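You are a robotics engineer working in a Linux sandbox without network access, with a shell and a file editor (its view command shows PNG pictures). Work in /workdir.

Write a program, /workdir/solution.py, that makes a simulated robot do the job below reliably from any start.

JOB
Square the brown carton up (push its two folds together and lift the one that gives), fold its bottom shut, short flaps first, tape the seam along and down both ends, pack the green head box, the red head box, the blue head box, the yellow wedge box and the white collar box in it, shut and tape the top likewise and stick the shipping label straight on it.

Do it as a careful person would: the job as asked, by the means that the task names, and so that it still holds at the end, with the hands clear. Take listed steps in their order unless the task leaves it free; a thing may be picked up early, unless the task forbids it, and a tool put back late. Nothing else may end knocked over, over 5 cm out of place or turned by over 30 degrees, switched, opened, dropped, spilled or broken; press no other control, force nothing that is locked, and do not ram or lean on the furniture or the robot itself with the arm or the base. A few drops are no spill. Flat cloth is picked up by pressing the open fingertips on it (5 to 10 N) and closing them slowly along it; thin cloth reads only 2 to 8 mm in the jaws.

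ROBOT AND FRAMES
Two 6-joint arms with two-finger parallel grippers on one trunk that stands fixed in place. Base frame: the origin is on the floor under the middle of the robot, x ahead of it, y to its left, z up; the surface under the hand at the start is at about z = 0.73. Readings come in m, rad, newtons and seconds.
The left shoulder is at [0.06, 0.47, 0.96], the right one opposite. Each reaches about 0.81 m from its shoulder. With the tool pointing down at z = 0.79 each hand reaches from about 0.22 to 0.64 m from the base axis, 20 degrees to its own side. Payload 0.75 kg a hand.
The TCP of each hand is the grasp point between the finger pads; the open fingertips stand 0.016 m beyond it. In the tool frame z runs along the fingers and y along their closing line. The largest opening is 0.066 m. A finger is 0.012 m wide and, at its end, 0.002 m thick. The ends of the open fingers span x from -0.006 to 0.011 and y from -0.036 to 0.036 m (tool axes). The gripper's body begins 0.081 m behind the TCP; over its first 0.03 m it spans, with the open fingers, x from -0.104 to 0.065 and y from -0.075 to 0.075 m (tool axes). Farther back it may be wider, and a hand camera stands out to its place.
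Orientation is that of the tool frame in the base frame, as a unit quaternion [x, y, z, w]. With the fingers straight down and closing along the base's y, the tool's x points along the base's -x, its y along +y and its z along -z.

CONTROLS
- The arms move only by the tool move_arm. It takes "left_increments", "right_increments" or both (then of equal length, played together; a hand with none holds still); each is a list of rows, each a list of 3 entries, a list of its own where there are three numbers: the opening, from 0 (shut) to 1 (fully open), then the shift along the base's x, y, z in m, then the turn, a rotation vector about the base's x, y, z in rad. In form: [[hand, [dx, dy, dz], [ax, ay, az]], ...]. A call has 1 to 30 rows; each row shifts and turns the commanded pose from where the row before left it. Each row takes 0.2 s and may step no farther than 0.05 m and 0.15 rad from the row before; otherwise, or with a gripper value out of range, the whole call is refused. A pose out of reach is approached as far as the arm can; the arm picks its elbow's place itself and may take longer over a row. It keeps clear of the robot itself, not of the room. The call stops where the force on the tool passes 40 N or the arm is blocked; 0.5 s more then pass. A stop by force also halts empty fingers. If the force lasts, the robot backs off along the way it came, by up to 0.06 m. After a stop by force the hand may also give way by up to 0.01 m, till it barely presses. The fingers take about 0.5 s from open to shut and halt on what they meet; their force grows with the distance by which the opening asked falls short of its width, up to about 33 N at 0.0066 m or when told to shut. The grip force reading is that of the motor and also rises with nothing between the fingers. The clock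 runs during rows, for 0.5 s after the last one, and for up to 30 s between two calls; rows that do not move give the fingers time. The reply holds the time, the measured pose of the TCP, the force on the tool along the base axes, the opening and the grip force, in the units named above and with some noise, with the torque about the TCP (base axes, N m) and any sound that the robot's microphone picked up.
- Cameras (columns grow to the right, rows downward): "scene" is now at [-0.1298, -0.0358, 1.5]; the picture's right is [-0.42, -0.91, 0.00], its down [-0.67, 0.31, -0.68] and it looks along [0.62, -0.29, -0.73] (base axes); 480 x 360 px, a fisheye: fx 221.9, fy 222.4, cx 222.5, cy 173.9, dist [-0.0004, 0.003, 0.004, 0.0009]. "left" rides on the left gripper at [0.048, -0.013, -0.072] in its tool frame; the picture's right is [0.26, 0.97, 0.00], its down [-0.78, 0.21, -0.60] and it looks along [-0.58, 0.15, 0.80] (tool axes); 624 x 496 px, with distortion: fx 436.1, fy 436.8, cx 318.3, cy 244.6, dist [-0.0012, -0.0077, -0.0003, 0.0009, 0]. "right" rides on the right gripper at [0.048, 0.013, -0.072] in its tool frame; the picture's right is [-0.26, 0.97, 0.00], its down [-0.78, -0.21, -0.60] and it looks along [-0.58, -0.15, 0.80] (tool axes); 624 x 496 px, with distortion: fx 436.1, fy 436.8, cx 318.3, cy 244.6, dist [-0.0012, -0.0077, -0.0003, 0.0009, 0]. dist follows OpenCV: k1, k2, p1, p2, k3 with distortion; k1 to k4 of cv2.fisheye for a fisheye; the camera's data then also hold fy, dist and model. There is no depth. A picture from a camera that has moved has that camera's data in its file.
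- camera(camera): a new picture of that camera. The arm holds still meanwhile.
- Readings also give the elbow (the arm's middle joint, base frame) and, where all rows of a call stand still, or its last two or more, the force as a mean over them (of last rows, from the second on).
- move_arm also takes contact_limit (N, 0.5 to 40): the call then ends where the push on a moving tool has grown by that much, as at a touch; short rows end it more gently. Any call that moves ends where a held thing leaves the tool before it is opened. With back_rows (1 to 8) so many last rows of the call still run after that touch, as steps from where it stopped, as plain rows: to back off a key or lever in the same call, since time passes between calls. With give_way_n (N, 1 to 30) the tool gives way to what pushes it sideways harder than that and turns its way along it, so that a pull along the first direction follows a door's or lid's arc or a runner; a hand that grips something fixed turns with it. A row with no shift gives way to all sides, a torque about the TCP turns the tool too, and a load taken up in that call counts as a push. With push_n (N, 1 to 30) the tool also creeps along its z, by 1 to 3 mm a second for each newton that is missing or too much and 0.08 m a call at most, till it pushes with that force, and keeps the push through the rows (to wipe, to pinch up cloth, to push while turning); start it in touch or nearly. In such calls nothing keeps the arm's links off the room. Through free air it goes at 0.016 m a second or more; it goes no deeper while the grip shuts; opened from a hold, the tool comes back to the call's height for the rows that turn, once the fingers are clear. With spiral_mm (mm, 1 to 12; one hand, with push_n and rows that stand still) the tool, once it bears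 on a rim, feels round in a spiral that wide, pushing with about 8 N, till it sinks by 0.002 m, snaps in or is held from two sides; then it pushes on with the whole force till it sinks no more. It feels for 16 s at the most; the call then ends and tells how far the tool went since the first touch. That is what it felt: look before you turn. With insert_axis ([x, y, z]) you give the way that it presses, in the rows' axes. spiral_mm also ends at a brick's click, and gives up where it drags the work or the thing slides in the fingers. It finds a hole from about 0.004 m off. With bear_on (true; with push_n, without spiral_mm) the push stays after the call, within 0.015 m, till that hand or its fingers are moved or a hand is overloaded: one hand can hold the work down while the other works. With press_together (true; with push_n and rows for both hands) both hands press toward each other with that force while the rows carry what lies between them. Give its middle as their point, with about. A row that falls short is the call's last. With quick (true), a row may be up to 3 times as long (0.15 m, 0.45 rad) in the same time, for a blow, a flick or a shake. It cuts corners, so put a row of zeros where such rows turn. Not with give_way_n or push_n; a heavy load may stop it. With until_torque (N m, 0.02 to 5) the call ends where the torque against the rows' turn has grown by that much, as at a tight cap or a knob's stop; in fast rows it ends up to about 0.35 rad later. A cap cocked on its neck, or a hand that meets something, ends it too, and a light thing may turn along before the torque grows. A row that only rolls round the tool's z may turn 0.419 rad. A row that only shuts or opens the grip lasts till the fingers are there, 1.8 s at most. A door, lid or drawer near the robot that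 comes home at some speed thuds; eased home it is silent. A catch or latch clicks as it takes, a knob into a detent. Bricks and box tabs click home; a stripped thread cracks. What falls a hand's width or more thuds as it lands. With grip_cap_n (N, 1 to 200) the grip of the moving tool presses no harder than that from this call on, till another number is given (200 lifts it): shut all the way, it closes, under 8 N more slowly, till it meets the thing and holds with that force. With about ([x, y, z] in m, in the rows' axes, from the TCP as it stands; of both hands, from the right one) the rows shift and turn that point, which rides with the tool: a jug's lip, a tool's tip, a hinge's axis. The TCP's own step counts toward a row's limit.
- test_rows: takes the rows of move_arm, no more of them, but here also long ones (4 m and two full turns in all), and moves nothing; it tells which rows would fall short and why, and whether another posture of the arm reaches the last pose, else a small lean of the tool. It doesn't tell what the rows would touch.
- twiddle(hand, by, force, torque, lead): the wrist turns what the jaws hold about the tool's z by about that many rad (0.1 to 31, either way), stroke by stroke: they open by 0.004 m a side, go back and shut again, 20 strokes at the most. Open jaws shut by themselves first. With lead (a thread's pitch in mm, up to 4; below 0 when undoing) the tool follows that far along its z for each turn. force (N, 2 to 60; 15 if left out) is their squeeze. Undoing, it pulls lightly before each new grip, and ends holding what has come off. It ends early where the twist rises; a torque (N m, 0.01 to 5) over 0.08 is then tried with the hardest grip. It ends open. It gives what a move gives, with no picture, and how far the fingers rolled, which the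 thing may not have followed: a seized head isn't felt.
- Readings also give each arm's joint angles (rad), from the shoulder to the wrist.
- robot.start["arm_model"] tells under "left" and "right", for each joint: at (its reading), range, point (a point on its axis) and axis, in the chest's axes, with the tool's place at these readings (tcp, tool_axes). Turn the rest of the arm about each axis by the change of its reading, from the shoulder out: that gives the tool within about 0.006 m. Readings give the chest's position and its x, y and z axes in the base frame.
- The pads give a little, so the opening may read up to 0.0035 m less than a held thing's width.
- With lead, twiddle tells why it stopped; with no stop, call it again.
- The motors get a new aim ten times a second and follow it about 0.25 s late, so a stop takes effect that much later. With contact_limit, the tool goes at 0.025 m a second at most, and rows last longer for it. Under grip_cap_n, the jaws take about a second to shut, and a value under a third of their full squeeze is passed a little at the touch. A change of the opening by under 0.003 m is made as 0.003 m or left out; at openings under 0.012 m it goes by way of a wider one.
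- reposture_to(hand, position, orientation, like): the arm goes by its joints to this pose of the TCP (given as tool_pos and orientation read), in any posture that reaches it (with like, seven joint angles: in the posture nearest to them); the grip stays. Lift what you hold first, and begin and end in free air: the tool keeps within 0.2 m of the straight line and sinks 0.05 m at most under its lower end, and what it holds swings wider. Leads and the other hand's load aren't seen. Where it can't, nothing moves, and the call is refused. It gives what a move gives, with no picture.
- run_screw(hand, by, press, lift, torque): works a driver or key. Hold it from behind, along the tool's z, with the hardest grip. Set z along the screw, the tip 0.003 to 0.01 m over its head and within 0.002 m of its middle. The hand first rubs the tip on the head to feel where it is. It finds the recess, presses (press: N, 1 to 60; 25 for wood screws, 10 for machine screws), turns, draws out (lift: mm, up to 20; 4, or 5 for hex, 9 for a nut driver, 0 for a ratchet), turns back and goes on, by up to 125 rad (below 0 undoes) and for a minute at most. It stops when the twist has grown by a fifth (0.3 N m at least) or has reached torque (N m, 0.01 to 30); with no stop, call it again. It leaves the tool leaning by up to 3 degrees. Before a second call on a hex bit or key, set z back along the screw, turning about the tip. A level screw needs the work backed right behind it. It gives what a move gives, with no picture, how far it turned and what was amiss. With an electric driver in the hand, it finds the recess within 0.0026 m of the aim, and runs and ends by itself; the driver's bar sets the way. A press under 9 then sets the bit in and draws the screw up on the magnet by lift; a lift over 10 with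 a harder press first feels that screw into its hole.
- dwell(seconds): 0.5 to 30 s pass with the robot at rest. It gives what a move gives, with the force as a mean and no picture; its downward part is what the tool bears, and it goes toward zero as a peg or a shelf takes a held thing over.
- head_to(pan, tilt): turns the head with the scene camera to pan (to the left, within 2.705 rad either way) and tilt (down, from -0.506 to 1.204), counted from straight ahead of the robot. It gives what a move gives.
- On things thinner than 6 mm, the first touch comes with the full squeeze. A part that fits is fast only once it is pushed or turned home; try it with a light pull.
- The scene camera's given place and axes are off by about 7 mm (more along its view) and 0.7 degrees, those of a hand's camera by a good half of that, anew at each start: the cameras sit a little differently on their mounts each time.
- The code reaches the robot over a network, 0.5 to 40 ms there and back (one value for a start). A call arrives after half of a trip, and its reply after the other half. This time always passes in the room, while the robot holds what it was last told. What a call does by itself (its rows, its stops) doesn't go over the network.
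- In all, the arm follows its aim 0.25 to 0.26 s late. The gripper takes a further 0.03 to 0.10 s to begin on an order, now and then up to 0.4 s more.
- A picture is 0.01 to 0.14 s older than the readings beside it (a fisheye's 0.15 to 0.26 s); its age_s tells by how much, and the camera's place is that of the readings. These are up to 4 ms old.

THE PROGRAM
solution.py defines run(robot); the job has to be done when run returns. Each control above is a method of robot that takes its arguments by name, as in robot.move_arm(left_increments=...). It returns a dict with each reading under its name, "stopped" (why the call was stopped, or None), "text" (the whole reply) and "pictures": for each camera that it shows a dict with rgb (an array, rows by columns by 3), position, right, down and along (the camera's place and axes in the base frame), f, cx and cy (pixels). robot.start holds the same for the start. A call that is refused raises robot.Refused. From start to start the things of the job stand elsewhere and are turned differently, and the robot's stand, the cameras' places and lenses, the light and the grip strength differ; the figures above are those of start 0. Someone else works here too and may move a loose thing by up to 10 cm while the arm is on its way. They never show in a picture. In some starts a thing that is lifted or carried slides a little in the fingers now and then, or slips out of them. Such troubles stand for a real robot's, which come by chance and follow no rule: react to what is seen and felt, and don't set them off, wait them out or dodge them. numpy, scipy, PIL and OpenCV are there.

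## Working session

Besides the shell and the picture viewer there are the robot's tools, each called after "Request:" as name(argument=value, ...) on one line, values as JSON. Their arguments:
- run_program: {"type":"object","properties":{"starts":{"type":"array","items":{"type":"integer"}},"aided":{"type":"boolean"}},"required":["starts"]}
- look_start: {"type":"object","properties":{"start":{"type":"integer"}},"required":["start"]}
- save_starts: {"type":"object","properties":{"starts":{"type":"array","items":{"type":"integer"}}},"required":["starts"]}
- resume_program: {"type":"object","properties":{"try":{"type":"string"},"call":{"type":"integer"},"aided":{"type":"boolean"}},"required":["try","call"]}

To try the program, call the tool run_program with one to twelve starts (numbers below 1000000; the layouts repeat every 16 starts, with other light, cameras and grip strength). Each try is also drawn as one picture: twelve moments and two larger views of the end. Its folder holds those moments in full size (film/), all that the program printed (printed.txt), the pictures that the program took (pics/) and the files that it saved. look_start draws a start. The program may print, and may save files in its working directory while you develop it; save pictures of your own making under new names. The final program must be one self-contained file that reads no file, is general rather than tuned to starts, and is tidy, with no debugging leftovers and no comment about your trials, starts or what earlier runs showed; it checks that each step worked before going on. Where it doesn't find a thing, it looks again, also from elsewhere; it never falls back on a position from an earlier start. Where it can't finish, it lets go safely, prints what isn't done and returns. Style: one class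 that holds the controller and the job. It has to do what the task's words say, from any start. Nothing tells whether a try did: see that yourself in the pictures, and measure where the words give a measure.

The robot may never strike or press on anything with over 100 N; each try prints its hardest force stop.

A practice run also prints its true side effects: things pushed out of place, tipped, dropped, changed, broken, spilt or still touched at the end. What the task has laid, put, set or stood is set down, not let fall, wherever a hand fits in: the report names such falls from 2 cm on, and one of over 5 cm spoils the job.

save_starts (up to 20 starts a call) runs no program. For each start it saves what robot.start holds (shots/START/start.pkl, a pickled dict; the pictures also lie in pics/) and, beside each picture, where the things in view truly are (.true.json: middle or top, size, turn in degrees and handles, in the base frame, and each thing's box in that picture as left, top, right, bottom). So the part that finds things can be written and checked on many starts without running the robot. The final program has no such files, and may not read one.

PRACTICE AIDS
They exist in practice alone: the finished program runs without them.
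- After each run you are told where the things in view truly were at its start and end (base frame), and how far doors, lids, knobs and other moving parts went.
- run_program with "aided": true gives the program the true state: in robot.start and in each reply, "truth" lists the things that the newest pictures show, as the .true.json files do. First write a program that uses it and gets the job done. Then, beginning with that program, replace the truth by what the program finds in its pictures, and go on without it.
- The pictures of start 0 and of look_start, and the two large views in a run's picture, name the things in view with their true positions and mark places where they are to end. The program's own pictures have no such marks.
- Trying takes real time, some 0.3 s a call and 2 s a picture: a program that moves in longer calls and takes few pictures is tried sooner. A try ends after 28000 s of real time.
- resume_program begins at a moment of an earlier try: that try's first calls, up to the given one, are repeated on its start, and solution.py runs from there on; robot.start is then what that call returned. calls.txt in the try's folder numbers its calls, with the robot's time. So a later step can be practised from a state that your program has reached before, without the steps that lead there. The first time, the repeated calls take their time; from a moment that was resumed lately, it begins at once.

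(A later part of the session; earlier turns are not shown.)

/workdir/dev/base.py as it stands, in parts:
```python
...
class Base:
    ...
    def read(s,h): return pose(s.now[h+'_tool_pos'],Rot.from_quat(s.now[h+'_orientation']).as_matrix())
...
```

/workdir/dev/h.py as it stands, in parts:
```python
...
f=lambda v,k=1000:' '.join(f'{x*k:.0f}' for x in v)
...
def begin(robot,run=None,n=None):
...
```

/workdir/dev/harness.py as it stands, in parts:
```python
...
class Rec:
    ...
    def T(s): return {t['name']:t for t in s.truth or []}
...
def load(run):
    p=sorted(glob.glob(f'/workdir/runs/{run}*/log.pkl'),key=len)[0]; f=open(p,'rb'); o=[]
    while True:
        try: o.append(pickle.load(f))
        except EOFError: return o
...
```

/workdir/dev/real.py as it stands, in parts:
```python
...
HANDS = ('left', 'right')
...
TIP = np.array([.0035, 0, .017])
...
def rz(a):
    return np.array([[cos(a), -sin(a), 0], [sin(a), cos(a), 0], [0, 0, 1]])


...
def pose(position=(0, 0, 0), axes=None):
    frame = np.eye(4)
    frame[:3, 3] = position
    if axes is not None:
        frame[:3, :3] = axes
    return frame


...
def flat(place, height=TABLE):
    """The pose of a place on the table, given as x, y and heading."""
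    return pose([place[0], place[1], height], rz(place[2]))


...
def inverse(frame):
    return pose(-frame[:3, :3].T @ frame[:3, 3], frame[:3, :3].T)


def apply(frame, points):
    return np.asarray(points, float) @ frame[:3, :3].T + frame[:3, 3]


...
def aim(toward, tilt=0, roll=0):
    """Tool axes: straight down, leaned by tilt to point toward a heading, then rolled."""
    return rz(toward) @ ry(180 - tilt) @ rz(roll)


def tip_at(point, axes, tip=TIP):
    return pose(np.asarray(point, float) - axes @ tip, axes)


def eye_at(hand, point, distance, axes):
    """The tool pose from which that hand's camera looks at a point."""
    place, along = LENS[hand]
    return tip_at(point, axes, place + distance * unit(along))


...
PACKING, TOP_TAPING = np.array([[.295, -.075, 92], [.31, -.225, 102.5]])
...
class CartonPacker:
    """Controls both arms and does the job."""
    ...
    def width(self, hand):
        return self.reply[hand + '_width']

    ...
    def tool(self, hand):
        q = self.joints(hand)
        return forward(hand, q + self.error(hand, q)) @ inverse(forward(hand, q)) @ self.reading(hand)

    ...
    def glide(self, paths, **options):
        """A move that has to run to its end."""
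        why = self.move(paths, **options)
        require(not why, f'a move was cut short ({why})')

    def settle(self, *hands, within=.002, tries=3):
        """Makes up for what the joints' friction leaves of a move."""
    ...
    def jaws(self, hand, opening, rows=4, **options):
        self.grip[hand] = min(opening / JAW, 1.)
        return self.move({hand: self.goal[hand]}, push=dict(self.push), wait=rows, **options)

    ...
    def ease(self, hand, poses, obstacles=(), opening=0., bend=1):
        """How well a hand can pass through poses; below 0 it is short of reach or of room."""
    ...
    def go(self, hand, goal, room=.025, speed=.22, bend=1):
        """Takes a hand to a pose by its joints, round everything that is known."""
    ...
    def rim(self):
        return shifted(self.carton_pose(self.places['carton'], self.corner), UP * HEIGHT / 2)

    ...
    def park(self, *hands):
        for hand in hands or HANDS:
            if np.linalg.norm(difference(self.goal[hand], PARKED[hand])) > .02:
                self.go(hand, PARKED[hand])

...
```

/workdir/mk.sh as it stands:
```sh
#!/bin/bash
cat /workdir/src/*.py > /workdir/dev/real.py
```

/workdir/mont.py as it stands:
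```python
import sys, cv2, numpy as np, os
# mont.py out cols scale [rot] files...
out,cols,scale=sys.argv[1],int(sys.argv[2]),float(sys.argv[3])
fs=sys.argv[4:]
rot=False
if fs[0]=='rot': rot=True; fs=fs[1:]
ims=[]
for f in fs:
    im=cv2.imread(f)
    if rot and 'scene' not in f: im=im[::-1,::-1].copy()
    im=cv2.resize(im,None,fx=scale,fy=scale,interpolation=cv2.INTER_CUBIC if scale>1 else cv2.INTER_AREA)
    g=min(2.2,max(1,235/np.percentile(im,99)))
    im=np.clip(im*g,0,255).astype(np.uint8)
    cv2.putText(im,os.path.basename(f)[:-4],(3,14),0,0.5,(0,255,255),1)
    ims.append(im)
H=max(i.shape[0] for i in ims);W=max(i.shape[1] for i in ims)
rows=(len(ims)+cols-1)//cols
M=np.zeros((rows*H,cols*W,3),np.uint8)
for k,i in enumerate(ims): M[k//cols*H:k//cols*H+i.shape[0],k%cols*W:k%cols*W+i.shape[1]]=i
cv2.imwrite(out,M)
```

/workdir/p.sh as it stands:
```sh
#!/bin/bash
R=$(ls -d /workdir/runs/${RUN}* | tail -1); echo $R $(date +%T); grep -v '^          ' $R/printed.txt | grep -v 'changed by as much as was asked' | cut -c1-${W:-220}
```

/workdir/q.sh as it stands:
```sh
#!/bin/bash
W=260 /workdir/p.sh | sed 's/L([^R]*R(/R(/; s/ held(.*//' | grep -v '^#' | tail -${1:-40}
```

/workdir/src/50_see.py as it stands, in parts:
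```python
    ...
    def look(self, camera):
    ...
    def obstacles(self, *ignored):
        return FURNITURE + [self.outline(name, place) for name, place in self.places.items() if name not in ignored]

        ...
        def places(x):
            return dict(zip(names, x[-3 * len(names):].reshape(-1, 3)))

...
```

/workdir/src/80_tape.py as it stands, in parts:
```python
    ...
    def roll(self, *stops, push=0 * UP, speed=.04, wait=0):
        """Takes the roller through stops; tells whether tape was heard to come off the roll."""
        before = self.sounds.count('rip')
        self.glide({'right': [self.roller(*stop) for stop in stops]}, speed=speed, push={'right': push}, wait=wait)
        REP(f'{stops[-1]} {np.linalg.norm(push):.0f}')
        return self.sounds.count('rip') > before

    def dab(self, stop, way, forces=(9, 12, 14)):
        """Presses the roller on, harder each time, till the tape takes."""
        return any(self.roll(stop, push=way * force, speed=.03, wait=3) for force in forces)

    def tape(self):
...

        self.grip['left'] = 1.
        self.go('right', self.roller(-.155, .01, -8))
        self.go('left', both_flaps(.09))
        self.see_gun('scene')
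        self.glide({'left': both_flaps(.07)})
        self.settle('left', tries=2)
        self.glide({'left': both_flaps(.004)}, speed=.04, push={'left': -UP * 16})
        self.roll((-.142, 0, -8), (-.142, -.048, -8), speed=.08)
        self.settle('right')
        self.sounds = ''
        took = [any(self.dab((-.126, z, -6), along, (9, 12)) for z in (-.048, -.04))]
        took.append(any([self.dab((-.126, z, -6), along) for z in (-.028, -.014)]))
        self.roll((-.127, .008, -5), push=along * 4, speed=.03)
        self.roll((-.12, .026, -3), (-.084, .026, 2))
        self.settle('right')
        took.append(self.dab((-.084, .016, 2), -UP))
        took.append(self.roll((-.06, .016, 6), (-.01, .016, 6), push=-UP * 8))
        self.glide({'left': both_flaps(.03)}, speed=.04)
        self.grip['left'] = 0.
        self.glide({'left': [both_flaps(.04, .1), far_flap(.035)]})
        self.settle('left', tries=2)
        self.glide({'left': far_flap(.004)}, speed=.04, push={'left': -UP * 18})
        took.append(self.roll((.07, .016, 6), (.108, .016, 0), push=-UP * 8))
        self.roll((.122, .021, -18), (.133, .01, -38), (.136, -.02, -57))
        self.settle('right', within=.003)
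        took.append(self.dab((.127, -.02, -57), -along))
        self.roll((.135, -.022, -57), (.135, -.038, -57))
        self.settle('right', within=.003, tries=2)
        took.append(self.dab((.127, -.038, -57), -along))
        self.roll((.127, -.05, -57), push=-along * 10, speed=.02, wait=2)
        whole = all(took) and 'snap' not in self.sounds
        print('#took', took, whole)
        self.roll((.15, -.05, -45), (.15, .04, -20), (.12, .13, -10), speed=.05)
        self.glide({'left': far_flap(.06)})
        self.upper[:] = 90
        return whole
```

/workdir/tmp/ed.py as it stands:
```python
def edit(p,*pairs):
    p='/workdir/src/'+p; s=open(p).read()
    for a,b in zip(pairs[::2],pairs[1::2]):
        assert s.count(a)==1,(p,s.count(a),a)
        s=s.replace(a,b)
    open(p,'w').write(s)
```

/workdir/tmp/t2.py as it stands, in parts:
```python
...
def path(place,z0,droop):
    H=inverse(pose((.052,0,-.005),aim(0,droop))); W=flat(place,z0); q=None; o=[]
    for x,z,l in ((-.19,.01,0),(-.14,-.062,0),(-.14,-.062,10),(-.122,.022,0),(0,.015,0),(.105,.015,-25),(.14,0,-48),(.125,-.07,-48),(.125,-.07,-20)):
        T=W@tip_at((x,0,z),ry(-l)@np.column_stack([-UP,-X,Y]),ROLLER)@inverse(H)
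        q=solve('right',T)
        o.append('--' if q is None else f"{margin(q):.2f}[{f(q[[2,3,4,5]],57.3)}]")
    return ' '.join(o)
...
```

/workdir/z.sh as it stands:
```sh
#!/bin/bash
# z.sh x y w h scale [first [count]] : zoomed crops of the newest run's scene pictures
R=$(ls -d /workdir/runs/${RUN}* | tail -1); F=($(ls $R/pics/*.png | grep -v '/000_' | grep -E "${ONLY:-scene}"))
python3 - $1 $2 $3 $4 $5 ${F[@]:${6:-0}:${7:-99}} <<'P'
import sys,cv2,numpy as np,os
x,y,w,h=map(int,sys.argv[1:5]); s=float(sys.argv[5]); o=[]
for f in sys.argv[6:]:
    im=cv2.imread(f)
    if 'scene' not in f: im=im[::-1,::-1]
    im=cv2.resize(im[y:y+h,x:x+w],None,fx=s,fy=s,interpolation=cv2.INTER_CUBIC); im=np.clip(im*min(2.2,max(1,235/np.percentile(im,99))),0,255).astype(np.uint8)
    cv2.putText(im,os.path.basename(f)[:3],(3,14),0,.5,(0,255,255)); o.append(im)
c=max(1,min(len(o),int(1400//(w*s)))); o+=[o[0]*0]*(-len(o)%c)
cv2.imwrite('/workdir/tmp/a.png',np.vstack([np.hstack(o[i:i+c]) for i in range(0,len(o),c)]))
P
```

Request:
resume_program(try="084_start1", call=454, aided=true)

```text
start 1: the program ran to its end; ended at 900 s after 43 calls; force stops 0; side effects: none; picture: runs/086_start1/film.png
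truly, at the start (base frame, m): brown carton middle [0.399, -0.112, 0.732], turned -81.0 degrees; green head box middle [0.565, 0.11, 0.745], turned -137.0 degrees; brown carton inside top [0.357, -0.118, 0.808], turned -81.0 degrees; red head box middle [0.257, 0.096, 0.746], turned 177.0 degrees; blue head box middle [0.283, 0.256, 0.747], turned -116.0 degrees; yellow wedge box middle [0.432, 0.091, 0.745], turned -81.0 degrees; white collar box middle [0.49, 0.265, 0.744], turned -105.0 degrees; shipping label middle [0.575, -0.041, 0.805], turned -110.0 degrees; brown carton back wall middle [0.423, -0.26, 0.741], turned to 178.0 degrees (shut 90.0, open 0.0); brown carton back bottom flap middle [0.338, -0.273, 0.741], turned to 0.0 degrees (shut 90.0, open 0.0); brown carton front bottom flap middle [0.314, -0.125, 0.732], turned to 0.0 degrees (shut 90.0, open 0.0); brown carton left wall middle [0.393, -0.077, 0.738], turned to 2.0 degrees (shut 90.0, open 0.0); brown carton left bottom flap middle [0.312, -0.09, 0.738], turned to 0.0 degrees (shut 90.0, open 0.0); brown carton back top flap middle [0.508, -0.246, 0.741], turned to 0.0 degrees (shut 90.0, open 0.0); brown carton front top flap middle [0.484, -0.098, 0.732], turned to 0.0 degrees (shut 90.0, open 0.0); brown carton left top flap middle [0.475, -0.064, 0.738], turned to 0.0 degrees (shut 90.0, open 0.0)
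truly, at the end (base frame, m): brown carton middle [0.386, -0.217, 0.78], turned -79.0 degrees; shipping label middle [0.575, -0.041, 0.805], turned -110.0 degrees; brown carton right wall middle [0.331, -0.344, 0.78], turned to 87.4 degrees (shut 90.0, open 0.0); brown carton left wall middle [0.29, -0.124, 0.78], turned to 87.4 degrees (shut 90.0, open 0.0); brown carton left top flap middle [0.299, -0.162, 0.824], turned to 90.0 degrees (shut 90.0, open 0.0); brown carton right top flap middle [0.323, -0.307, 0.82], turned to 96.6 degrees (shut 90.0, open 0.0); brown carton right bottom flap middle [0.323, -0.307, 0.735], turned to 89.7 degrees (shut 90.0, open 0.0); brown carton left bottom flap middle [0.299, -0.162, 0.735], turned to 89.7 degrees (shut 90.0, open 0.0); brown carton back top flap middle [0.273, -0.245, 0.828], turned to 90.2 degrees (shut 90.0, open 0.0); brown carton front top flap middle [0.348, -0.224, 0.828], turned to 90.3 degrees (shut 90.0, open 0.0); brown carton back wall middle [0.236, -0.252, 0.78], turned to 92.6 degrees (shut 90.0, open 0.0); brown carton back bottom flap middle [0.273, -0.245, 0.732], turned to 90.0 degrees (shut 90.0, open 0.0); red tape gun middle [0.435, -0.635, 0.759], turned 1.0 degrees; brown carton front bottom flap middle [0.348, -0.224, 0.732], turned to 90.0 degrees (shut 90.0, open 0.0); label feeder middle [0.599, -0.05, 0.767], turned -110.0 degrees; carton leaflet middle [0.707, -0.37, 0.863], turned -87.0 degrees
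truly, parts that move: brown carton back wall turns from 90 (shut) to 0 (open) degrees: 178 at the start, 92.6 to 178 on the way, 92.6 at the end; brown carton back bottom flap turns from 90 (shut) to 0 (open) degrees: 0 at the start, 0 to 90 on the way, 90 at the end; brown carton front bottom flap turns from 90 (shut) to 0 (open) degrees: 0 at the start, 0 to 90 on the way, 90 at the end; brown carton left wall turns from 90 (shut) to 0 (open) degrees: 2 at the start, 2 to 87.4 on the way, 87.4 at the end; brown carton left bottom flap turns from 90 (shut) to 0 (open) degrees: 0 at the start, 0 to 89.7 on the way, 89.7 at the end; brown carton back top flap turns from 90 (shut) to 0 (open) degrees: 0 at the start, 0 to 90.4 on the way, 90.2 at the end; brown carton front top flap turns from 90 (shut) to 0 (open) degrees: 0 at the start, 0 to 90.3 on the way, 90.3 at the end; brown carton left top flap turns from 90 (shut) to 0 (open) degrees: 0 at the start, 0 to 90.5 on the way, 90 at the end
.127, -0.038, -57) 9 L(343 -141 837) e(2 -0 5) F(-1 0 25) w0 R(280 26 910) e(-1 0 -4) F(-1 19 -6) w23 | roller(132 10 -44) psi-56 ax(10 99 -9) est-true(-2 -8 2) held(45 -3 -10 a-7 -35 3)
   [483] heard snap, rip
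483 (0.127, -0.05, -57) 10 L(344 -141 837) e(2 -0 5) F(0 -0 26) w0 R(277 27 906) e(-4 2 3) F(-3 12 1) w23 | roller(131 8 -46) psi-57 ax(8 99 -10) est-true(-1 -7 1) held(45 -3 -10 a-7 -36 3)
#took [True, True, True, True, True, True, True] False
   [484] heard snap
484 (0.12, 0.13, -10) 0 L(344 -141 837) e(3 -0 5) F(-0 0 25) w0 R(307 -110 1133) e(-1 2 -6) F(-1 4 -4) w22 | roller(126 7 126) psi-10 ax(11 99 2) est-true(-5 -4 -2) held(47 0 -8 a-6 -36 3)
== taped @485 t=872.9 real=165
490 laid L(298 550 1034) e(1 0 1) F(2 -0 1) w0 R(390 -651 741) e(6 -1 3) F(2 -1 0) w22 | roller(-490 -176 -70) psi-83 ax(-2 -2 100) est-true(3 15 -78) held(47 -1 -4 a-2 -12 0)
493 see 0.85 true(311 -235 780 h101 c87 t0) t[90 ? 90 ?] err(-0 0 -0 h1) est c89 [90 90 90 90]
== laid @493 t=891.4 real=214
                                                                                                                                                                                                                                                                                                                                                                                                                                                                                                                                                                                                                                                                                                                                                                                                                                                                                                                                                                                                                                                                                                                                                                                                                                                                                                                                                                                                                                                                                                                                                            .
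```

Request:
resume_program(try="085_start1", call=494, aided=true)

```text
start 1: the program ran to its end; ended at 920 s after 21 calls; force stops 0; side effects: order label is still touched; picture: runs/087_start1/film.png
truly, at the start (base frame, m): brown carton middle [0.399, -0.112, 0.732], turned -81.0 degrees; green head box middle [0.565, 0.11, 0.745], turned -137.0 degrees; brown carton inside top [0.357, -0.118, 0.808], turned -81.0 degrees; red head box middle [0.257, 0.096, 0.746], turned 177.0 degrees; blue head box middle [0.283, 0.256, 0.747], turned -116.0 degrees; yellow wedge box middle [0.432, 0.091, 0.745], turned -81.0 degrees; white collar box middle [0.49, 0.265, 0.744], turned -105.0 degrees; shipping label middle [0.575, -0.041, 0.805], turned -110.0 degrees; brown carton back wall middle [0.423, -0.26, 0.741], turned to 178.0 degrees (shut 90.0, open 0.0); brown carton back bottom flap middle [0.338, -0.273, 0.741], turned to 0.0 degrees (shut 90.0, open 0.0); brown carton front bottom flap middle [0.314, -0.125, 0.732], turned to 0.0 degrees (shut 90.0, open 0.0); brown carton left wall middle [0.393, -0.077, 0.738], turned to 2.0 degrees (shut 90.0, open 0.0); brown carton left bottom flap middle [0.312, -0.09, 0.738], turned to 0.0 degrees (shut 90.0, open 0.0); brown carton back top flap middle [0.508, -0.246, 0.741], turned to 0.0 degrees (shut 90.0, open 0.0); brown carton front top flap middle [0.484, -0.098, 0.732], turned to 0.0 degrees (shut 90.0, open 0.0); brown carton left top flap middle [0.475, -0.064, 0.738], turned to 0.0 degrees (shut 90.0, open 0.0)
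truly, at the end (base frame, m): shipping label middle [0.505, -0.011, 0.866], turned -109.0 degrees; brown carton front top flap middle [0.348, -0.224, 0.828], turned to 90.3 degrees (shut 90.0, open 0.0); brown carton left wall middle [0.29, -0.125, 0.78], turned to 87.4 degrees (shut 90.0, open 0.0); label feeder middle [0.599, -0.05, 0.767], turned -110.0 degrees; brown carton back top flap middle [0.273, -0.245, 0.828], turned to 90.1 degrees (shut 90.0, open 0.0); brown carton back wall middle [0.236, -0.252, 0.78], turned to 92.6 degrees (shut 90.0, open 0.0); carton leaflet middle [0.707, -0.37, 0.863], turned -87.0 degrees
truly, parts that move: brown carton back wall turns from 90 (shut) to 0 (open) degrees: 178 at the start, 92.6 to 178 on the way, 92.6 at the end; brown carton back bottom flap turns from 90 (shut) to 0 (open) degrees: 0 at the start, 0 to 90 on the way, 90 at the end; brown carton front bottom flap turns from 90 (shut) to 0 (open) degrees: 0 at the start, 0 to 90 on the way, 90 at the end; brown carton left wall turns from 90 (shut) to 0 (open) degrees: 2 at the start, 2 to 87.4 on the way, 87.4 at the end; brown carton left bottom flap turns from 90 (shut) to 0 (open) degrees: 0 at the start, 0 to 89.7 on the way, 89.7 at the end; brown carton back top flap turns from 90 (shut) to 0 (open) degrees: 0 at the start, 0 to 90.4 on the way, 90.1 at the end; brown carton front top flap turns from 90 (shut) to 0 (open) degrees: 0 at the start, 0 to 90.3 on the way, 90.3 at the end; brown carton left top flap turns from 90 (shut) to 0 (open) degrees: 0 at the start, 0 to 90.1 on the way, 90 at the end
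496 refind label left True 574 -42 -20 err -1,-1,-0
# -90
== before @501 t=910.0 real=27
502 in 536 -29 804 -3 4 3 33.0 ('575 -41 805', '76 114 0', -110.0, 0, [0.804, 0.806], '2 -11 56')
504 shut 538 -31 809 -7 6 7 0.2 ('576 -42 809', '76 114 0', -110.0, 0, [0.805, 0.813], '1 -9 56')
== pinched @505 t=913.5 real=36
507 (-0.041, 0.01) 536 -27 812 4 -4 -4 0.0 ('574 -38 811', '76 114 0', -110.0, 2, [0.805, 0.817], '0 -9 55')
509 (-0.048, 0.025) 530 -23 826 4 -4 -3 0.0 ('568 -34 818', '76 114 0', -109.0, 14, [0.805, 0.831], '1 -2 57')
511 (-0.06, 0.045) 519 -19 848 3 -4 -4 0.0 ('553 -29 829', '76 114 0', -110.0, 28, [0.805, 0.852], '1 10 56')
513 (-0.08, 0.065) 501 -12 868 3 -4 -2 0.0 ('534 -22 847', '76 114 0', -110.0, 30, [0.822, 0.872], '1 11 56')
515 (-0.11, 0.085) 472 -2 887 2 -4 -2 0.0 ('505 -11 866', '76 114 0', -109.0, 30, [0.841, 0.891], '1 12 55')
== lifted @515 t=920.1 real=55
                                                                                                                                                                                                                                                                                                                                                                                                                                                                                                                                                                                                                                                                                                                                                                                                                                                                                                                                                                                                                                                                                                                                                                                                                                                                                                                                                                                                                                                                                                                                                            .
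```

```bash
cd /workdir && RUN=086 ./q.sh 40 | head -34; R=runs/087_start1/pics; python3 mont.py tmp/a.png 4 .55 rot $(ls $R/*right.png | grep -v /000_ | sed -n '1p;3,8p') $(ls runs/086_start1/pics/*left.png | tail -1)
```

```text
/workdir/runs/086_start1 18:31:06
457 see gun roller(-156 -4 14) psi-8 ax(-1 100 0) est-true(-0 -0 -4)
461 (-0.142, -0.048, -8) 0 R(361 -373 965) e(3 2 4) F(-0 -0 -2) w22 | roller(-136 -3 -40) psi-7 ax(-3 100 -0) est-true(-1 -3 -4)
   [463] heard rip
463 (-0.126, -0.048, -6) 9 R(354 -358 960) e(-3 8 -1) F(-2 -5 -6) w24 | roller(-126 4 -47) psi-10 ax(-8 100 2) est-true(18 -1 -1)
464 (-0.126, -0.028, -6) 9 R(354 -355 980) e(-3 11 -0) F(2 -3 -7) w24 | roller(-128 0 -27) psi-11 ax(-8 100 0) est-true(23 2 -1)
   [465] heard snap, rip
465 (-0.126, -0.028, -6) 12 R(353 -352 982) e(-3 14 1) F(2 -6 -7) w25 | roller(-125 0 -25) psi-12 ax(-10 99 -0) est-true(26 1 -1)
466 (-0.126, -0.014, -6) 9 R(353 -352 995) e(-4 14 1) F(0 -2 -7) w24 | roller(-127 1 -12) psi-12 ax(-13 99 -0) est-true(28 1 -0)
   [467] heard rip
467 (-0.126, -0.014, -6) 12 R(353 -351 996) e(-4 15 2) F(0 -4 -7) w25 | roller(-128 3 -10) psi-12 ax(-16 99 2) est-true(31 -0 -1)
468 (-0.127, 0.008, -5) 4 R(354 -362 1016) e(-3 8 -0) F(1 0 -7) w23 | roller(-124 -11 7) psi-7 ax(-9 99 -7) est-true(13 14 1)
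469 (-0.084, 0.026, 2) 0 R(352 -349 1031) e(-1 1 1) F(-2 -2 -7) w22 | roller(-96 -15 24) psi-2 ax(-2 100 -9) est-true(14 16 3)
   [470] heard rip
470 (-0.084, 0.016, 2) 9 R(354 -348 1026) e(1 1 5) F(0 -0 14) w22 | roller(-97 -10 17) psi-2 ax(-9 99 -7) est-true(13 7 4)
   [471] heard rip, rip
471 (-0.01, 0.016, 6) 8 R(343 -291 1019) e(1 -3 2) F(-1 -3 5) w22 | roller(-15 3 16) psi5 ax(-3 100 -0) est-true(3 -4 1)
   [476] heard rip, rip, rip
476 (0.108, 0.016, 0) 8 R(317 -157 1023) e(1 -2 1) F(0 -3 6) w22 | roller(103 2 16) psi-1 ax(3 100 0) est-true(4 -1 1)
477 (0.136, -0.02, -57) 0 R(280 32 935) e(-0 -2 3) F(-0 -9 -3) w22 | roller(134 6 -13) psi-58 ax(0 100 -2) est-true(3 -3 -6)
   [479] heard rip
479 (0.127, -0.02, -57) 9 R(281 27 933) e(-1 2 1) F(-0 19 -4) w23 | roller(130 5 -18) psi-57 ax(8 99 -11) est-true(0 -5 -0)
480 (0.135, -0.038, -57) 0 R(281 34 917) e(1 1 3) F(0 1 -2) w22 | roller(141 5 -37) psi-56 ax(7 99 -9) est-true(-3 -4 1)
   [482] heard rip
482 (0.127, -0.038, -57) 9 R(280 26 910) e(-1 0 -4) F(-1 19 -6) w23 | roller(132 10 -44) psi-56 ax(10 99 -9) est-true(-2 -8 2)
   [483] heard snap, rip
483 (0.127, -0.05, -57) 10 R(277 27 906) e(-4 2 3) F(-3 12 1) w23 | roller(131 8 -46) psi-57 ax(8 99 -10) est-true(-1 -7 1)
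   [484] heard snap
484 (0.12, 0.13, -10) 0 R(307 -110 1133) e(-1 2 -6) F(-1 4 -4) w22 | roller(126 7 126) psi-10 ax(11 99 2) est-true(-5 -4 -2)
== taped @485 t=872.9 real=165
490 laid R(390 -651 741) e(6 -1 3) F(2 -1 0) w22 | roller(-490 -176 -70) psi-83 ax(-2 -2 100) est-true(3 15 -78)
493 see 0.85 true(311 -235 780 h101 c87 t0) t[90 ? 90 ?] err(-0 0 -0 h1) est c89 [90 90 90 90]
== laid @493 t=891.4 real=214
```

View /workdir/tmp/a.png

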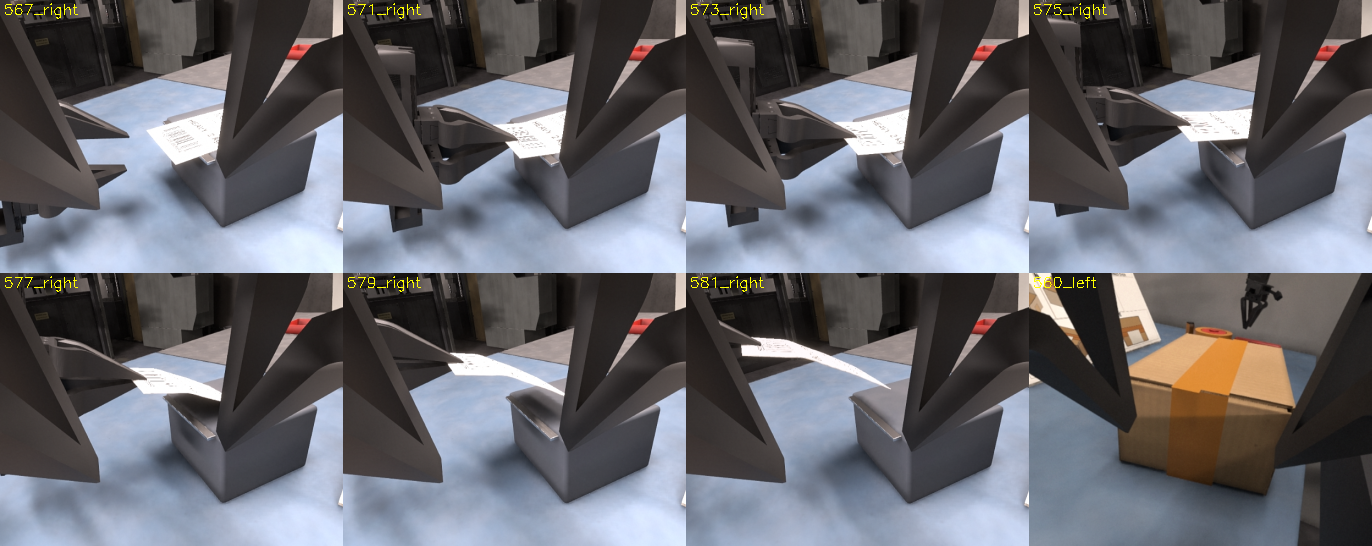

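```bash
cd /workdir && RUN=086 ONLY='left|right' ./z.sh 130 90 360 340 1.6
```

```text
(no output)
```

View /workdir/tmp/a.png

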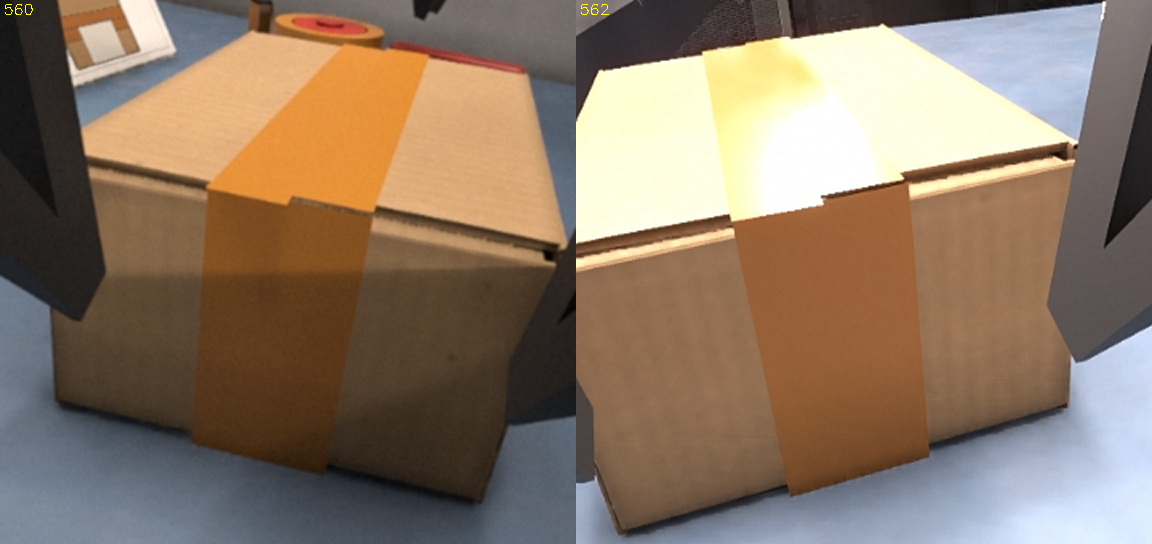

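```bash
cd /workdir/tmp && python3 - <<'E'
from ed import edit
edit('80_tape.py',"(-.142, -.048, -8), speed=.08)","(-.142, -.058, -8), speed=.08)","for z in (-.048, -.04))]","for z in (-.046, -.038))]",
"""        self.roll((.135, -.022, -57), (.135, -.038, -57))
        self.settle('right', within=.003, tries=2)
        took.append(self.dab((.127, -.038, -57), -along))
        self.roll((.127, -.05, -57), push=-along * 10, speed=.02, wait=2)
""","""        self.roll((.135, -.022, -57), (.135, -.038, -57))
        self.settle('right', within=.003, tries=2)
        took.append(self.dab((.127, -.039, -57), -along))
""")
E
cd /workdir && ./mk.sh && cat > dev/x.py <<'E'
from h import *
def run(robot):
    R,J,mark,rep=begin(robot,'087_start1',515)
    W=J.rim()
    def lab(tag):
        t=R.T().get('shipping label'); T=J.tool('left')
        print(R.n,tag,f(apply(inverse(W)@T,TIP)),f(J.reply['left_wrist_force'],1),round(J.width('left')*1000,1),t and (f(apply(inverse(W),t['centre'])),t['yaw'],t['tilt'],t['foot_top_z'],f(apply(inverse(T),t['centre']))))
    L=W@pose((0,-.034,0),rz(180))
    def G(x,z=0,tilt=25): return L@tip_at((x,0,z),aim(0,90-tilt,-90))
    J.load['left']=np.array([[x,.015,z,.03] for x in (-.02,.02) for z in (.03,.08)])
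    J.park('right')
    J.go('left',G(-.015,.1,18),room=.015); J.settle('left')
    J.go('right',eye_at('right',apply(L,(0,0,.02)),.26,W[:3,:3]@aim(50,25))); J.look('right'); lab('above'); mark('above')
    for x,z,t in (-.017,.06,18),(-.03,.035,20),(-.037,.015,24),(-.039,.003,25):
        J.glide({'left':G(x,z,t)},speed=.04); J.look('right'); lab((x,z))
    mark('laid')
    J.jaws('left',.008); J.look('right'); lab('open')
    for x,z in (-.05,.006),(-.065,.006),(-.09,.01),(-.12,.03):
        J.glide({'left':G(x,z)},speed=.03); J.look('right'); lab((x,z))
    mark('off')
E
python3 dev/dr.py
```

```text
dry ok 32.9
```

Request:
resume_program(try="087_start1", call=515, aided=true)

```text
start 1: the program ran to its end; ended at 956 s after 24 calls; force stops 0; side effects: none; picture: runs/088_start1/film.png
truly, at the start (base frame, m): brown carton middle [0.399, -0.112, 0.732], turned -81.0 degrees; green head box middle [0.565, 0.11, 0.745], turned -137.0 degrees; brown carton inside top [0.357, -0.118, 0.808], turned -81.0 degrees; red head box middle [0.257, 0.096, 0.746], turned 177.0 degrees; blue head box middle [0.283, 0.256, 0.747], turned -116.0 degrees; yellow wedge box middle [0.432, 0.091, 0.745], turned -81.0 degrees; white collar box middle [0.49, 0.265, 0.744], turned -105.0 degrees; shipping label middle [0.575, -0.041, 0.805], turned -110.0 degrees; brown carton back wall middle [0.423, -0.26, 0.741], turned to 178.0 degrees (shut 90.0, open 0.0); brown carton back bottom flap middle [0.338, -0.273, 0.741], turned to 0.0 degrees (shut 90.0, open 0.0); brown carton front bottom flap middle [0.314, -0.125, 0.732], turned to 0.0 degrees (shut 90.0, open 0.0); brown carton left wall middle [0.393, -0.077, 0.738], turned to 2.0 degrees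 (shut 90.0, open 0.0); brown carton left bottom flap middle [0.312, -0.09, 0.738], turned to 0.0 degrees (shut 90.0, open 0.0); brown carton back top flap middle [0.508, -0.246, 0.741], turned to 0.0 degrees (shut 90.0, open 0.0); brown carton front top flap middle [0.484, -0.098, 0.732], turned to 0.0 degrees (shut 90.0, open 0.0); brown carton left top flap middle [0.475, -0.064, 0.738], turned to 0.0 degrees (shut 90.0, open 0.0)
truly, at the end (base frame, m): brown carton middle [0.385, -0.216, 0.78], turned -79.0 degrees; shipping label middle [0.34, -0.233, 0.83], turned -168.0 degrees; brown carton left wall middle [0.29, -0.124, 0.78], turned to 87.4 degrees (shut 90.0, open 0.0); brown carton front top flap middle [0.348, -0.223, 0.828], turned to 90.3 degrees (shut 90.0, open 0.0); brown carton back top flap middle [0.273, -0.244, 0.828], turned to 90.1 degrees (shut 90.0, open 0.0); brown carton right top flap middle [0.323, -0.307, 0.82], turned to 96.6 degrees (shut 90.0, open 0.0); brown carton back wall middle [0.236, -0.251, 0.78], turned to 92.6 degrees (shut 90.0, open 0.0); brown carton right wall middle [0.331, -0.344, 0.78], turned to 87.4 degrees (shut 90.0, open 0.0); carton leaflet middle [0.707, -0.37, 0.863], turned -87.0 degrees; label feeder middle [0.599, -0.05, 0.767], turned -110.0 degrees; red tape gun middle [0.433, -0.638, 0.759], turned 1.0 degrees
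truly, parts that move: brown carton back wall turns from 90 (shut) to 0 (open) degrees: 178 at the start, 92.6 to 178 on the way, 92.6 at the end; brown carton back bottom flap turns from 90 (shut) to 0 (open) degrees: 0 at the start, 0 to 0 on the way, 0 at the end; brown carton front bottom flap turns from 90 (shut) to 0 (open) degrees: 0 at the start, 0 to 0 on the way, 0 at the end; brown carton left wall turns from 90 (shut) to 0 (open) degrees: 2 at the start, 2 to 87.4 on the way, 87.4 at the end; brown carton left bottom flap turns from 90 (shut) to 0 (open) degrees: 0 at the start, 0 to 0 on the way, 0 at the end; brown carton back top flap turns from 90 (shut) to 0 (open) degrees: 0 at the start, 0 to 90.1 on the way, 90.1 at the end; brown carton front top flap turns from 90 (shut) to 0 (open) degrees: 0 at the start, 0 to 90.3 on the way, 90.3 at the end; brown carton left top flap turns from 90 (shut) to 0 (open) degrees: 0 at the start, 0 to 0 on the way, 0 at the end
521 above 15 -33 99 -0 0 0 0.0 ('-20 -34 77', -168.0, 33, [0.877, 0.933], '2 10 57')
== above @521 t=943.0 real=42
523 (-0.017, 0.06) 16 -31 61 1 -0 1 0.0 ('-19 -31 39', -169.0, 33, [0.839, 0.895], '3 10 58')
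525 (-0.03, 0.035) 29 -28 35 0 -1 1 0.0 ('-10 -28 22', -169.0, 23, [0.829, 0.87], '3 -1 59')
527 (-0.037, 0.015) 36 -28 16 1 -4 0 0.0 ('-6 -29 13', -169.0, 7, [0.83, 0.852], '3 -14 57')
529 (-0.039, 0.003) 37 -29 9 0 -2 4 0.2 ('-6 -29 9', -168.0, 0, [0.829, 0.845], '3 -17 56')
== laid @529 t=948.7 real=62
531 open 38 -29 5 -1 1 3 7.8 ('-4 -29 5', -168.0, 0, [0.829, 0.837], '3 -18 55')
533 (-0.05, 0.006) 48 -28 5 2 -6 -2 8.2 ('-4 -29 3', -168.0, 0, [0.829, 0.833], '2 -20 65')
535 (-0.065, 0.006) 62 -28 5 2 -5 -2 8.2 ('-4 -29 2', -168.0, 0, [0.829, 0.83], '2 -25 79')
537 (-0.09, 0.01) 89 -29 7 3 -4 -3 8.4 ('-4 -29 2', -168.0, 0, [0.829, 0.83], '3 -35 103')
539 (-0.12, 0.03) 119 -29 27 3 -6 -2 8.4 ('-4 -29 2', -168.0, 0, [0.829, 0.83], '2 -30 139')
== off @539 t=956.5 real=86
                                                                                                                                                                                                                                                                                                                                                                                                                                                                                                                                                                                                                                                                                                                                                                                                                                                                                                                                                                                                                                                                                                                                                                                                                                                                                                                                                                                                                                                                                                                                                            .
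```

```bash
cd /workdir && RUN=088 ONLY=right ./z.sh 150 110 340 260 .82
```

```text
(no output)
```

View /workdir/tmp/a.png

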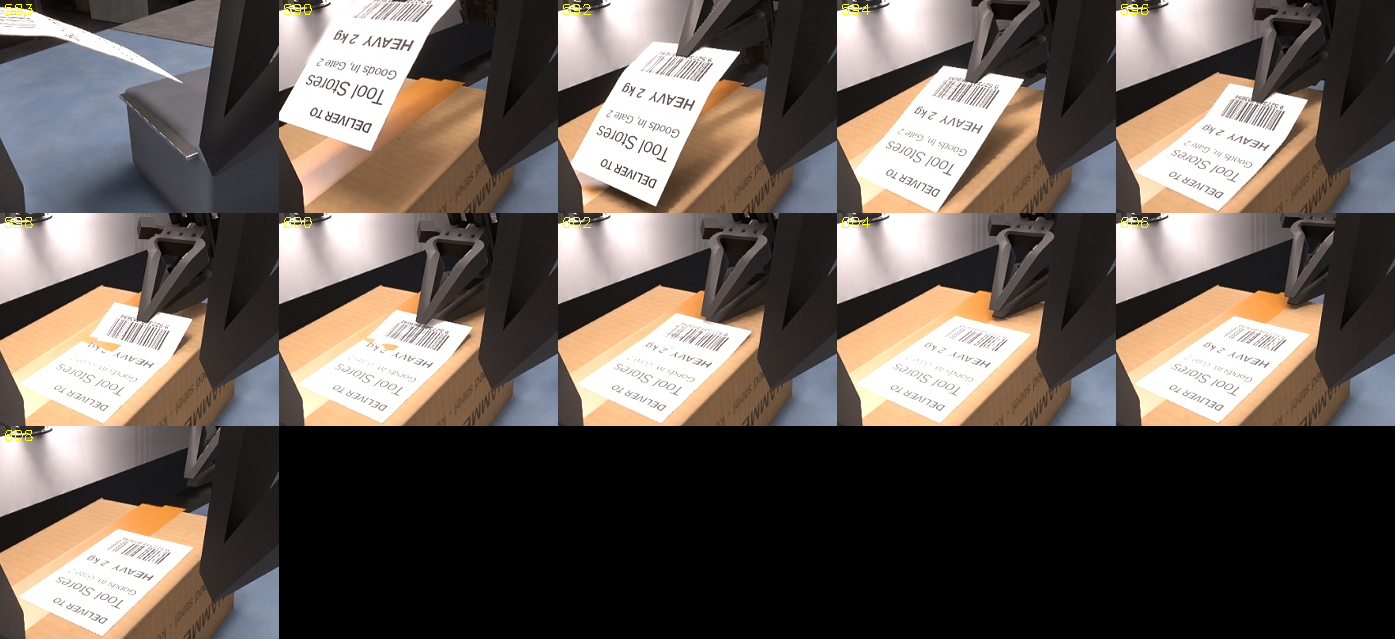

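```bash
cd /workdir && cat > tmp/l1.py <<'E'
import sys,json; sys.path.insert(0,'/workdir/dev')
from h import *
class D: start=pickle.load(open('/workdir/shots/0/start.pkl','rb'))
J=CartonPacker(D); J.lying=False; J.upper[:]=90; J.lower[:]=90; J.corner=88
def truth(s):
    d=json.load(open(glob.glob(f'/workdir/shots/{s}/pics/*scene*.true.json')[0])); d=d if isinstance(d,list) else d.get('things',d); return {t['name']:t for t in d}
def grip(x,z,tilt,yaw,roll): return tip_at((-.039,0,z)+rz(yaw)@X*(x+.039),aim(yaw,90-tilt,roll))
for s in range(16):
    T=truth(s); l=T['shipping label']; g=T.get('red tape gun')
    J.places={'label':np.r_[l['centre'][:2],l['yaw']+90]}
    if g: J.places['gun']=np.r_[g['handles'][0][:2],g['yaw']]
    out=[]
    for d in (0,.06,.12):
        c=np.r_[TOP_TAPING[:2]-rz(102)[:2,0]*d,102]; J.places['carton']=c; L=flat(J.places['label'],.805); W=J.rim()
        best={}
        for hand,yaw,tilt,roll,bend in product(HANDS,(0,10,-10,20,-20,30,-30,40,-40),(14,20),(90,-90),(1,-1)):
            if hand in best: continue
            e=J.ease(hand,[L@grip(x,z,tilt,yaw,roll) for x,z in ((-.08,.003),(-.039,0),(-.05,.03),(-.08,.09))],J.obstacles('label'),.033,bend)
            if e<.05: continue
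            for turn,flap in product((0,180),(-1,1)):
                P=W@pose((0,flap*.034,0),rz(turn))
                e2=J.ease(hand,[P@grip(x,z,t,yaw,roll) for x,z,t in ((-.015,.1,18),(-.039,.005,25),(-.1,.01,25))],J.obstacles('carton'),.008,bend)
                if e2>.05: best[hand]=f'{hand[0]} y{yaw} t{tilt} r{roll} b{bend} {turn} {flap}'; break
        out.append(f'{d}: '+' | '.join(best.values()))
    print(s,f(J.places['label'][:2]),round(J.places['label'][2]),'gun',f(J.places['gun'][:2]) if g else '','   '.join(out))
E
python3 tmp/l1.py
```

```text
0 585 -45 0 gun  0: l y-20 t14 r-90 b1 180 -1 | r y0 t14 r-90 b1 0 -1   0.06: r y0 t14 r-90 b1 0 -1   0.12: r y0 t14 r90 b1 0 -1
1 575 -41 -20 gun  0: l y-10 t14 r90 b1 180 -1 | r y20 t14 r-90 b1 0 -1   0.06: l y-10 t14 r90 b-1 180 1 | r y20 t14 r90 b1 0 -1   0.12: r y20 t14 r90 b1 0 -1
2 579 -57 -30 gun  0: l y-10 t14 r90 b1 180 -1 | r y30 t14 r-90 b1 0 -1   0.06: l y-10 t14 r90 b-1 180 1 | r y30 t14 r-90 b1 0 -1   0.12: r y30 t14 r90 b1 0 -1
3 575 -70 -31 gun  0: l y-10 t14 r90 b1 180 -1 | r y20 t20 r-90 b1 0 -1   0.06: l y-10 t14 r90 b-1 180 1 | r y20 t20 r90 b1 0 -1   0.12: r y20 t20 r90 b1 0 -1
4 580 -177 -9 gun  0: r y-30 t20 r-90 b1 0 -1   0.06: r y-20 t14 r-90 b1 0 -1   0.12: r y0 t14 r-90 b1 0 -1
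5 587 -112 20 gun  0: r y30 t20 r90 b1 0 -1   0.06: r y-20 t20 r-90 b1 0 -1   0.12: r y0 t20 r-90 b1 0 -1
6 619 -128 -39 gun  0: r y30 t20 r90 b1 0 -1   0.06: r y30 t14 r90 b1 0 -1   0.12: r y30 t14 r90 b1 0 -1
7 590 -64 11 gun  0: r y-20 t14 r-90 b1 0 -1   0.06: r y0 t14 r-90 b1 0 -1   0.12: r y0 t14 r-90 b1 0 -1
8 553 -187 2 gun  0:    0.06:    0.12: r y-20 t14 r-90 b1 0 -1
9 535 -45 0 gun  0: l y-10 t20 r-90 b1 180 -1 | r y-10 t14 r-90 b1 0 -1   0.06: l y-10 t20 r90 b-1 180 1 | r y0 t14 r-90 b1 0 -1   0.12: r y0 t14 r90 b1 0 -1
10 571 -14 -36 gun  0: l y-10 t14 r90 b-1 180 -1   0.06: l y-10 t14 r90 b-1 180 1 | r y40 t20 r90 b1 0 -1   0.12: r y40 t20 r90 b1 0 -1
11 585 -95 0 gun  0: r y-10 t20 r-90 b1 0 -1   0.06: r y0 t14 r-90 b1 0 -1   0.12: r y0 t14 r-90 b1 0 -1
12 585 -45 0 gun  0: l y-20 t14 r-90 b1 180 -1 | r y0 t14 r-90 b1 0 -1   0.06: r y0 t14 r-90 b1 0 -1   0.12: r y0 t14 r90 b1 0 -1
13 585 5 0 gun  0: l y-10 t14 r90 b1 180 -1 | r y10 t14 r90 b1 0 -1   0.06: l y-10 t14 r90 b-1 180 1 | r y10 t14 r90 b1 0 -1   0.12: r y10 t14 r90 b1 0 -1
14 624 -118 1 gun  0: r y0 t20 r90 b1 0 -1   0.06: r y0 t20 r90 b1 0 -1   0.12: r y0 t14 r90 b1 0 -1
15 618 74 26 gun  0: l y-20 t20 r90 b1 180 1 | r y10 t20 r90 b1 0 -1   0.06: r y10 t20 r90 b1 0 -1   0.12: r y10 t20 r90 b1 0 -1
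```

```bash
cd /workdir && python3 - <<'E'
s=open('tmp/l1.py').read()
s=s.replace("return tip_at((-.039,0,z)+rz(yaw)@X*(x+.039),aim(yaw,90-tilt,roll))","return tip_at((-.041,-.015*sin(yaw),z)+rz(yaw)@X*(x+.039),ry(tilt/cos(yaw))@aim(yaw,90,roll))")
s=s.replace("(0,10,-10,20,-20,30,-30,40,-40)","(0,10,-10,20,-20,30,-30,40,-40,50,-50,60,-60)").replace("for d in (0,.06,.12):","for d in (0,.1):").replace("(1,-1)):\n            if hand in best","(1,)):\n            if hand in best")
open('tmp/l1.py','w').write(s)
E
python3 tmp/l1.py
```

```text
0 585 -45 0 gun  0: l y-20 t14 r-90 b1 180 -1 | r y0 t14 r-90 b1 0 -1   0.1: r y0 t14 r90 b1 0 -1
1 575 -41 -20 gun  0: l y-10 t14 r90 b1 180 -1 | r y20 t14 r-90 b1 0 -1   0.1: r y20 t14 r90 b1 0 -1
2 579 -57 -30 gun  0: l y-10 t14 r90 b1 180 -1 | r y20 t20 r-90 b1 0 -1   0.1: r y20 t20 r90 b1 0 -1
3 575 -70 -31 gun  0: l y-10 t14 r90 b1 180 -1 | r y20 t20 r-90 b1 0 -1   0.1: r y20 t14 r90 b1 0 -1
4 580 -177 -9 gun  0: r y-20 t20 r-90 b1 0 -1   0.1: r y-10 t14 r-90 b1 0 -1
5 587 -112 20 gun  0: r y30 t20 r90 b1 0 -1   0.1: r y-10 t14 r-90 b1 0 -1
6 619 -128 -39 gun  0: r y20 t20 r-90 b1 0 -1   0.1: r y20 t20 r90 b1 0 -1
7 590 -64 11 gun  0: r y-20 t14 r-90 b1 0 -1   0.1: r y0 t14 r-90 b1 0 -1
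8 553 -187 2 gun  0:    0.1: r y-30 t14 r-90 b1 0 -1
9 535 -45 0 gun  0: l y-10 t14 r-90 b1 180 -1 | r y-10 t14 r-90 b1 0 -1   0.1: r y0 t14 r90 b1 0 -1
10 571 -14 -36 gun  0: l y-20 t14 r-90 b1 180 -1 | r y40 t14 r-90 b1 0 -1   0.1: r y40 t14 r90 b1 0 -1
11 585 -95 0 gun  0: r y-10 t14 r-90 b1 0 -1   0.1: r y0 t14 r-90 b1 0 -1
12 585 -45 0 gun  0: l y-20 t14 r-90 b1 180 -1 | r y0 t14 r-90 b1 0 -1   0.1: r y0 t14 r90 b1 0 -1
13 585 5 0 gun  0: l y-10 t14 r90 b1 180 -1 | r y10 t14 r-90 b1 0 -1   0.1: r y10 t14 r90 b1 0 -1
14 624 -118 1 gun  0: r y0 t20 r90 b1 0 -1   0.1: r y0 t14 r-90 b1 0 -1
15 618 74 26 gun  0: l y-20 t14 r-90 b1 180 -1 | r y10 t20 r90 b1 0 -1   0.1: r y10 t20 r90 b1 0 -1
```

```bash
cd /workdir && cat > tmp/k1.py <<'E'
import sys,json; sys.path.insert(0,'/workdir/dev')
from h import *
P={}
for p in sorted(glob.glob('/workdir/runs/*/state_*.pkl'),key=lambda p:(p.split('/')[-2],int(p.split('_')[-1][:-4]))):
    s=int(p.split('/')[-2].split('start')[1])%16
    try: d=pickle.load(open(p,'rb'))
    except Exception: continue
    pl=d.get('places') if isinstance(d,dict) else None
    if pl and len(pl)==8 and s not in P: P[s]=pl
print(sorted(P)); pickle.dump(P,open('/workdir/tmp/layouts.pkl','wb'))
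for s in sorted(P): print(s,f(P[s]['gun'][:2]),round(P[s]['gun'][2]))
E
python3 tmp/k1.py; ls shots shots/0 shots/0/pics; ls tmp/*.pkl
```

```text
[1, 4, 5, 14]
1 304 -529 1
4 349 -708 21
5 404 -649 17
14 368 -724 30
shots:
0
1
10
11
12
13
14
15
2
3
4
5
6
7
8
9

shots/0:
pics
start.pkl

shots/0/pics:
000_left.json
000_left.png
000_left.true.json
000_right.json
000_right.png
000_right.true.json
000_scene.json
000_scene.png
000_scene.true.json
tmp/cal.pkl
tmp/cal0.pkl
tmp/cal1.pkl
tmp/cal10.pkl
tmp/cal11.pkl
tmp/cal12.pkl
tmp/cal13.pkl
tmp/cal14.pkl
tmp/cal15.pkl
tmp/cal2.pkl
tmp/cal3.pkl
tmp/cal4.pkl
tmp/cal5.pkl
tmp/cal6.pkl
tmp/cal7.pkl
tmp/cal8.pkl
tmp/cal9.pkl
tmp/fing.pkl
tmp/fr.pkl
tmp/layouts.pkl
```

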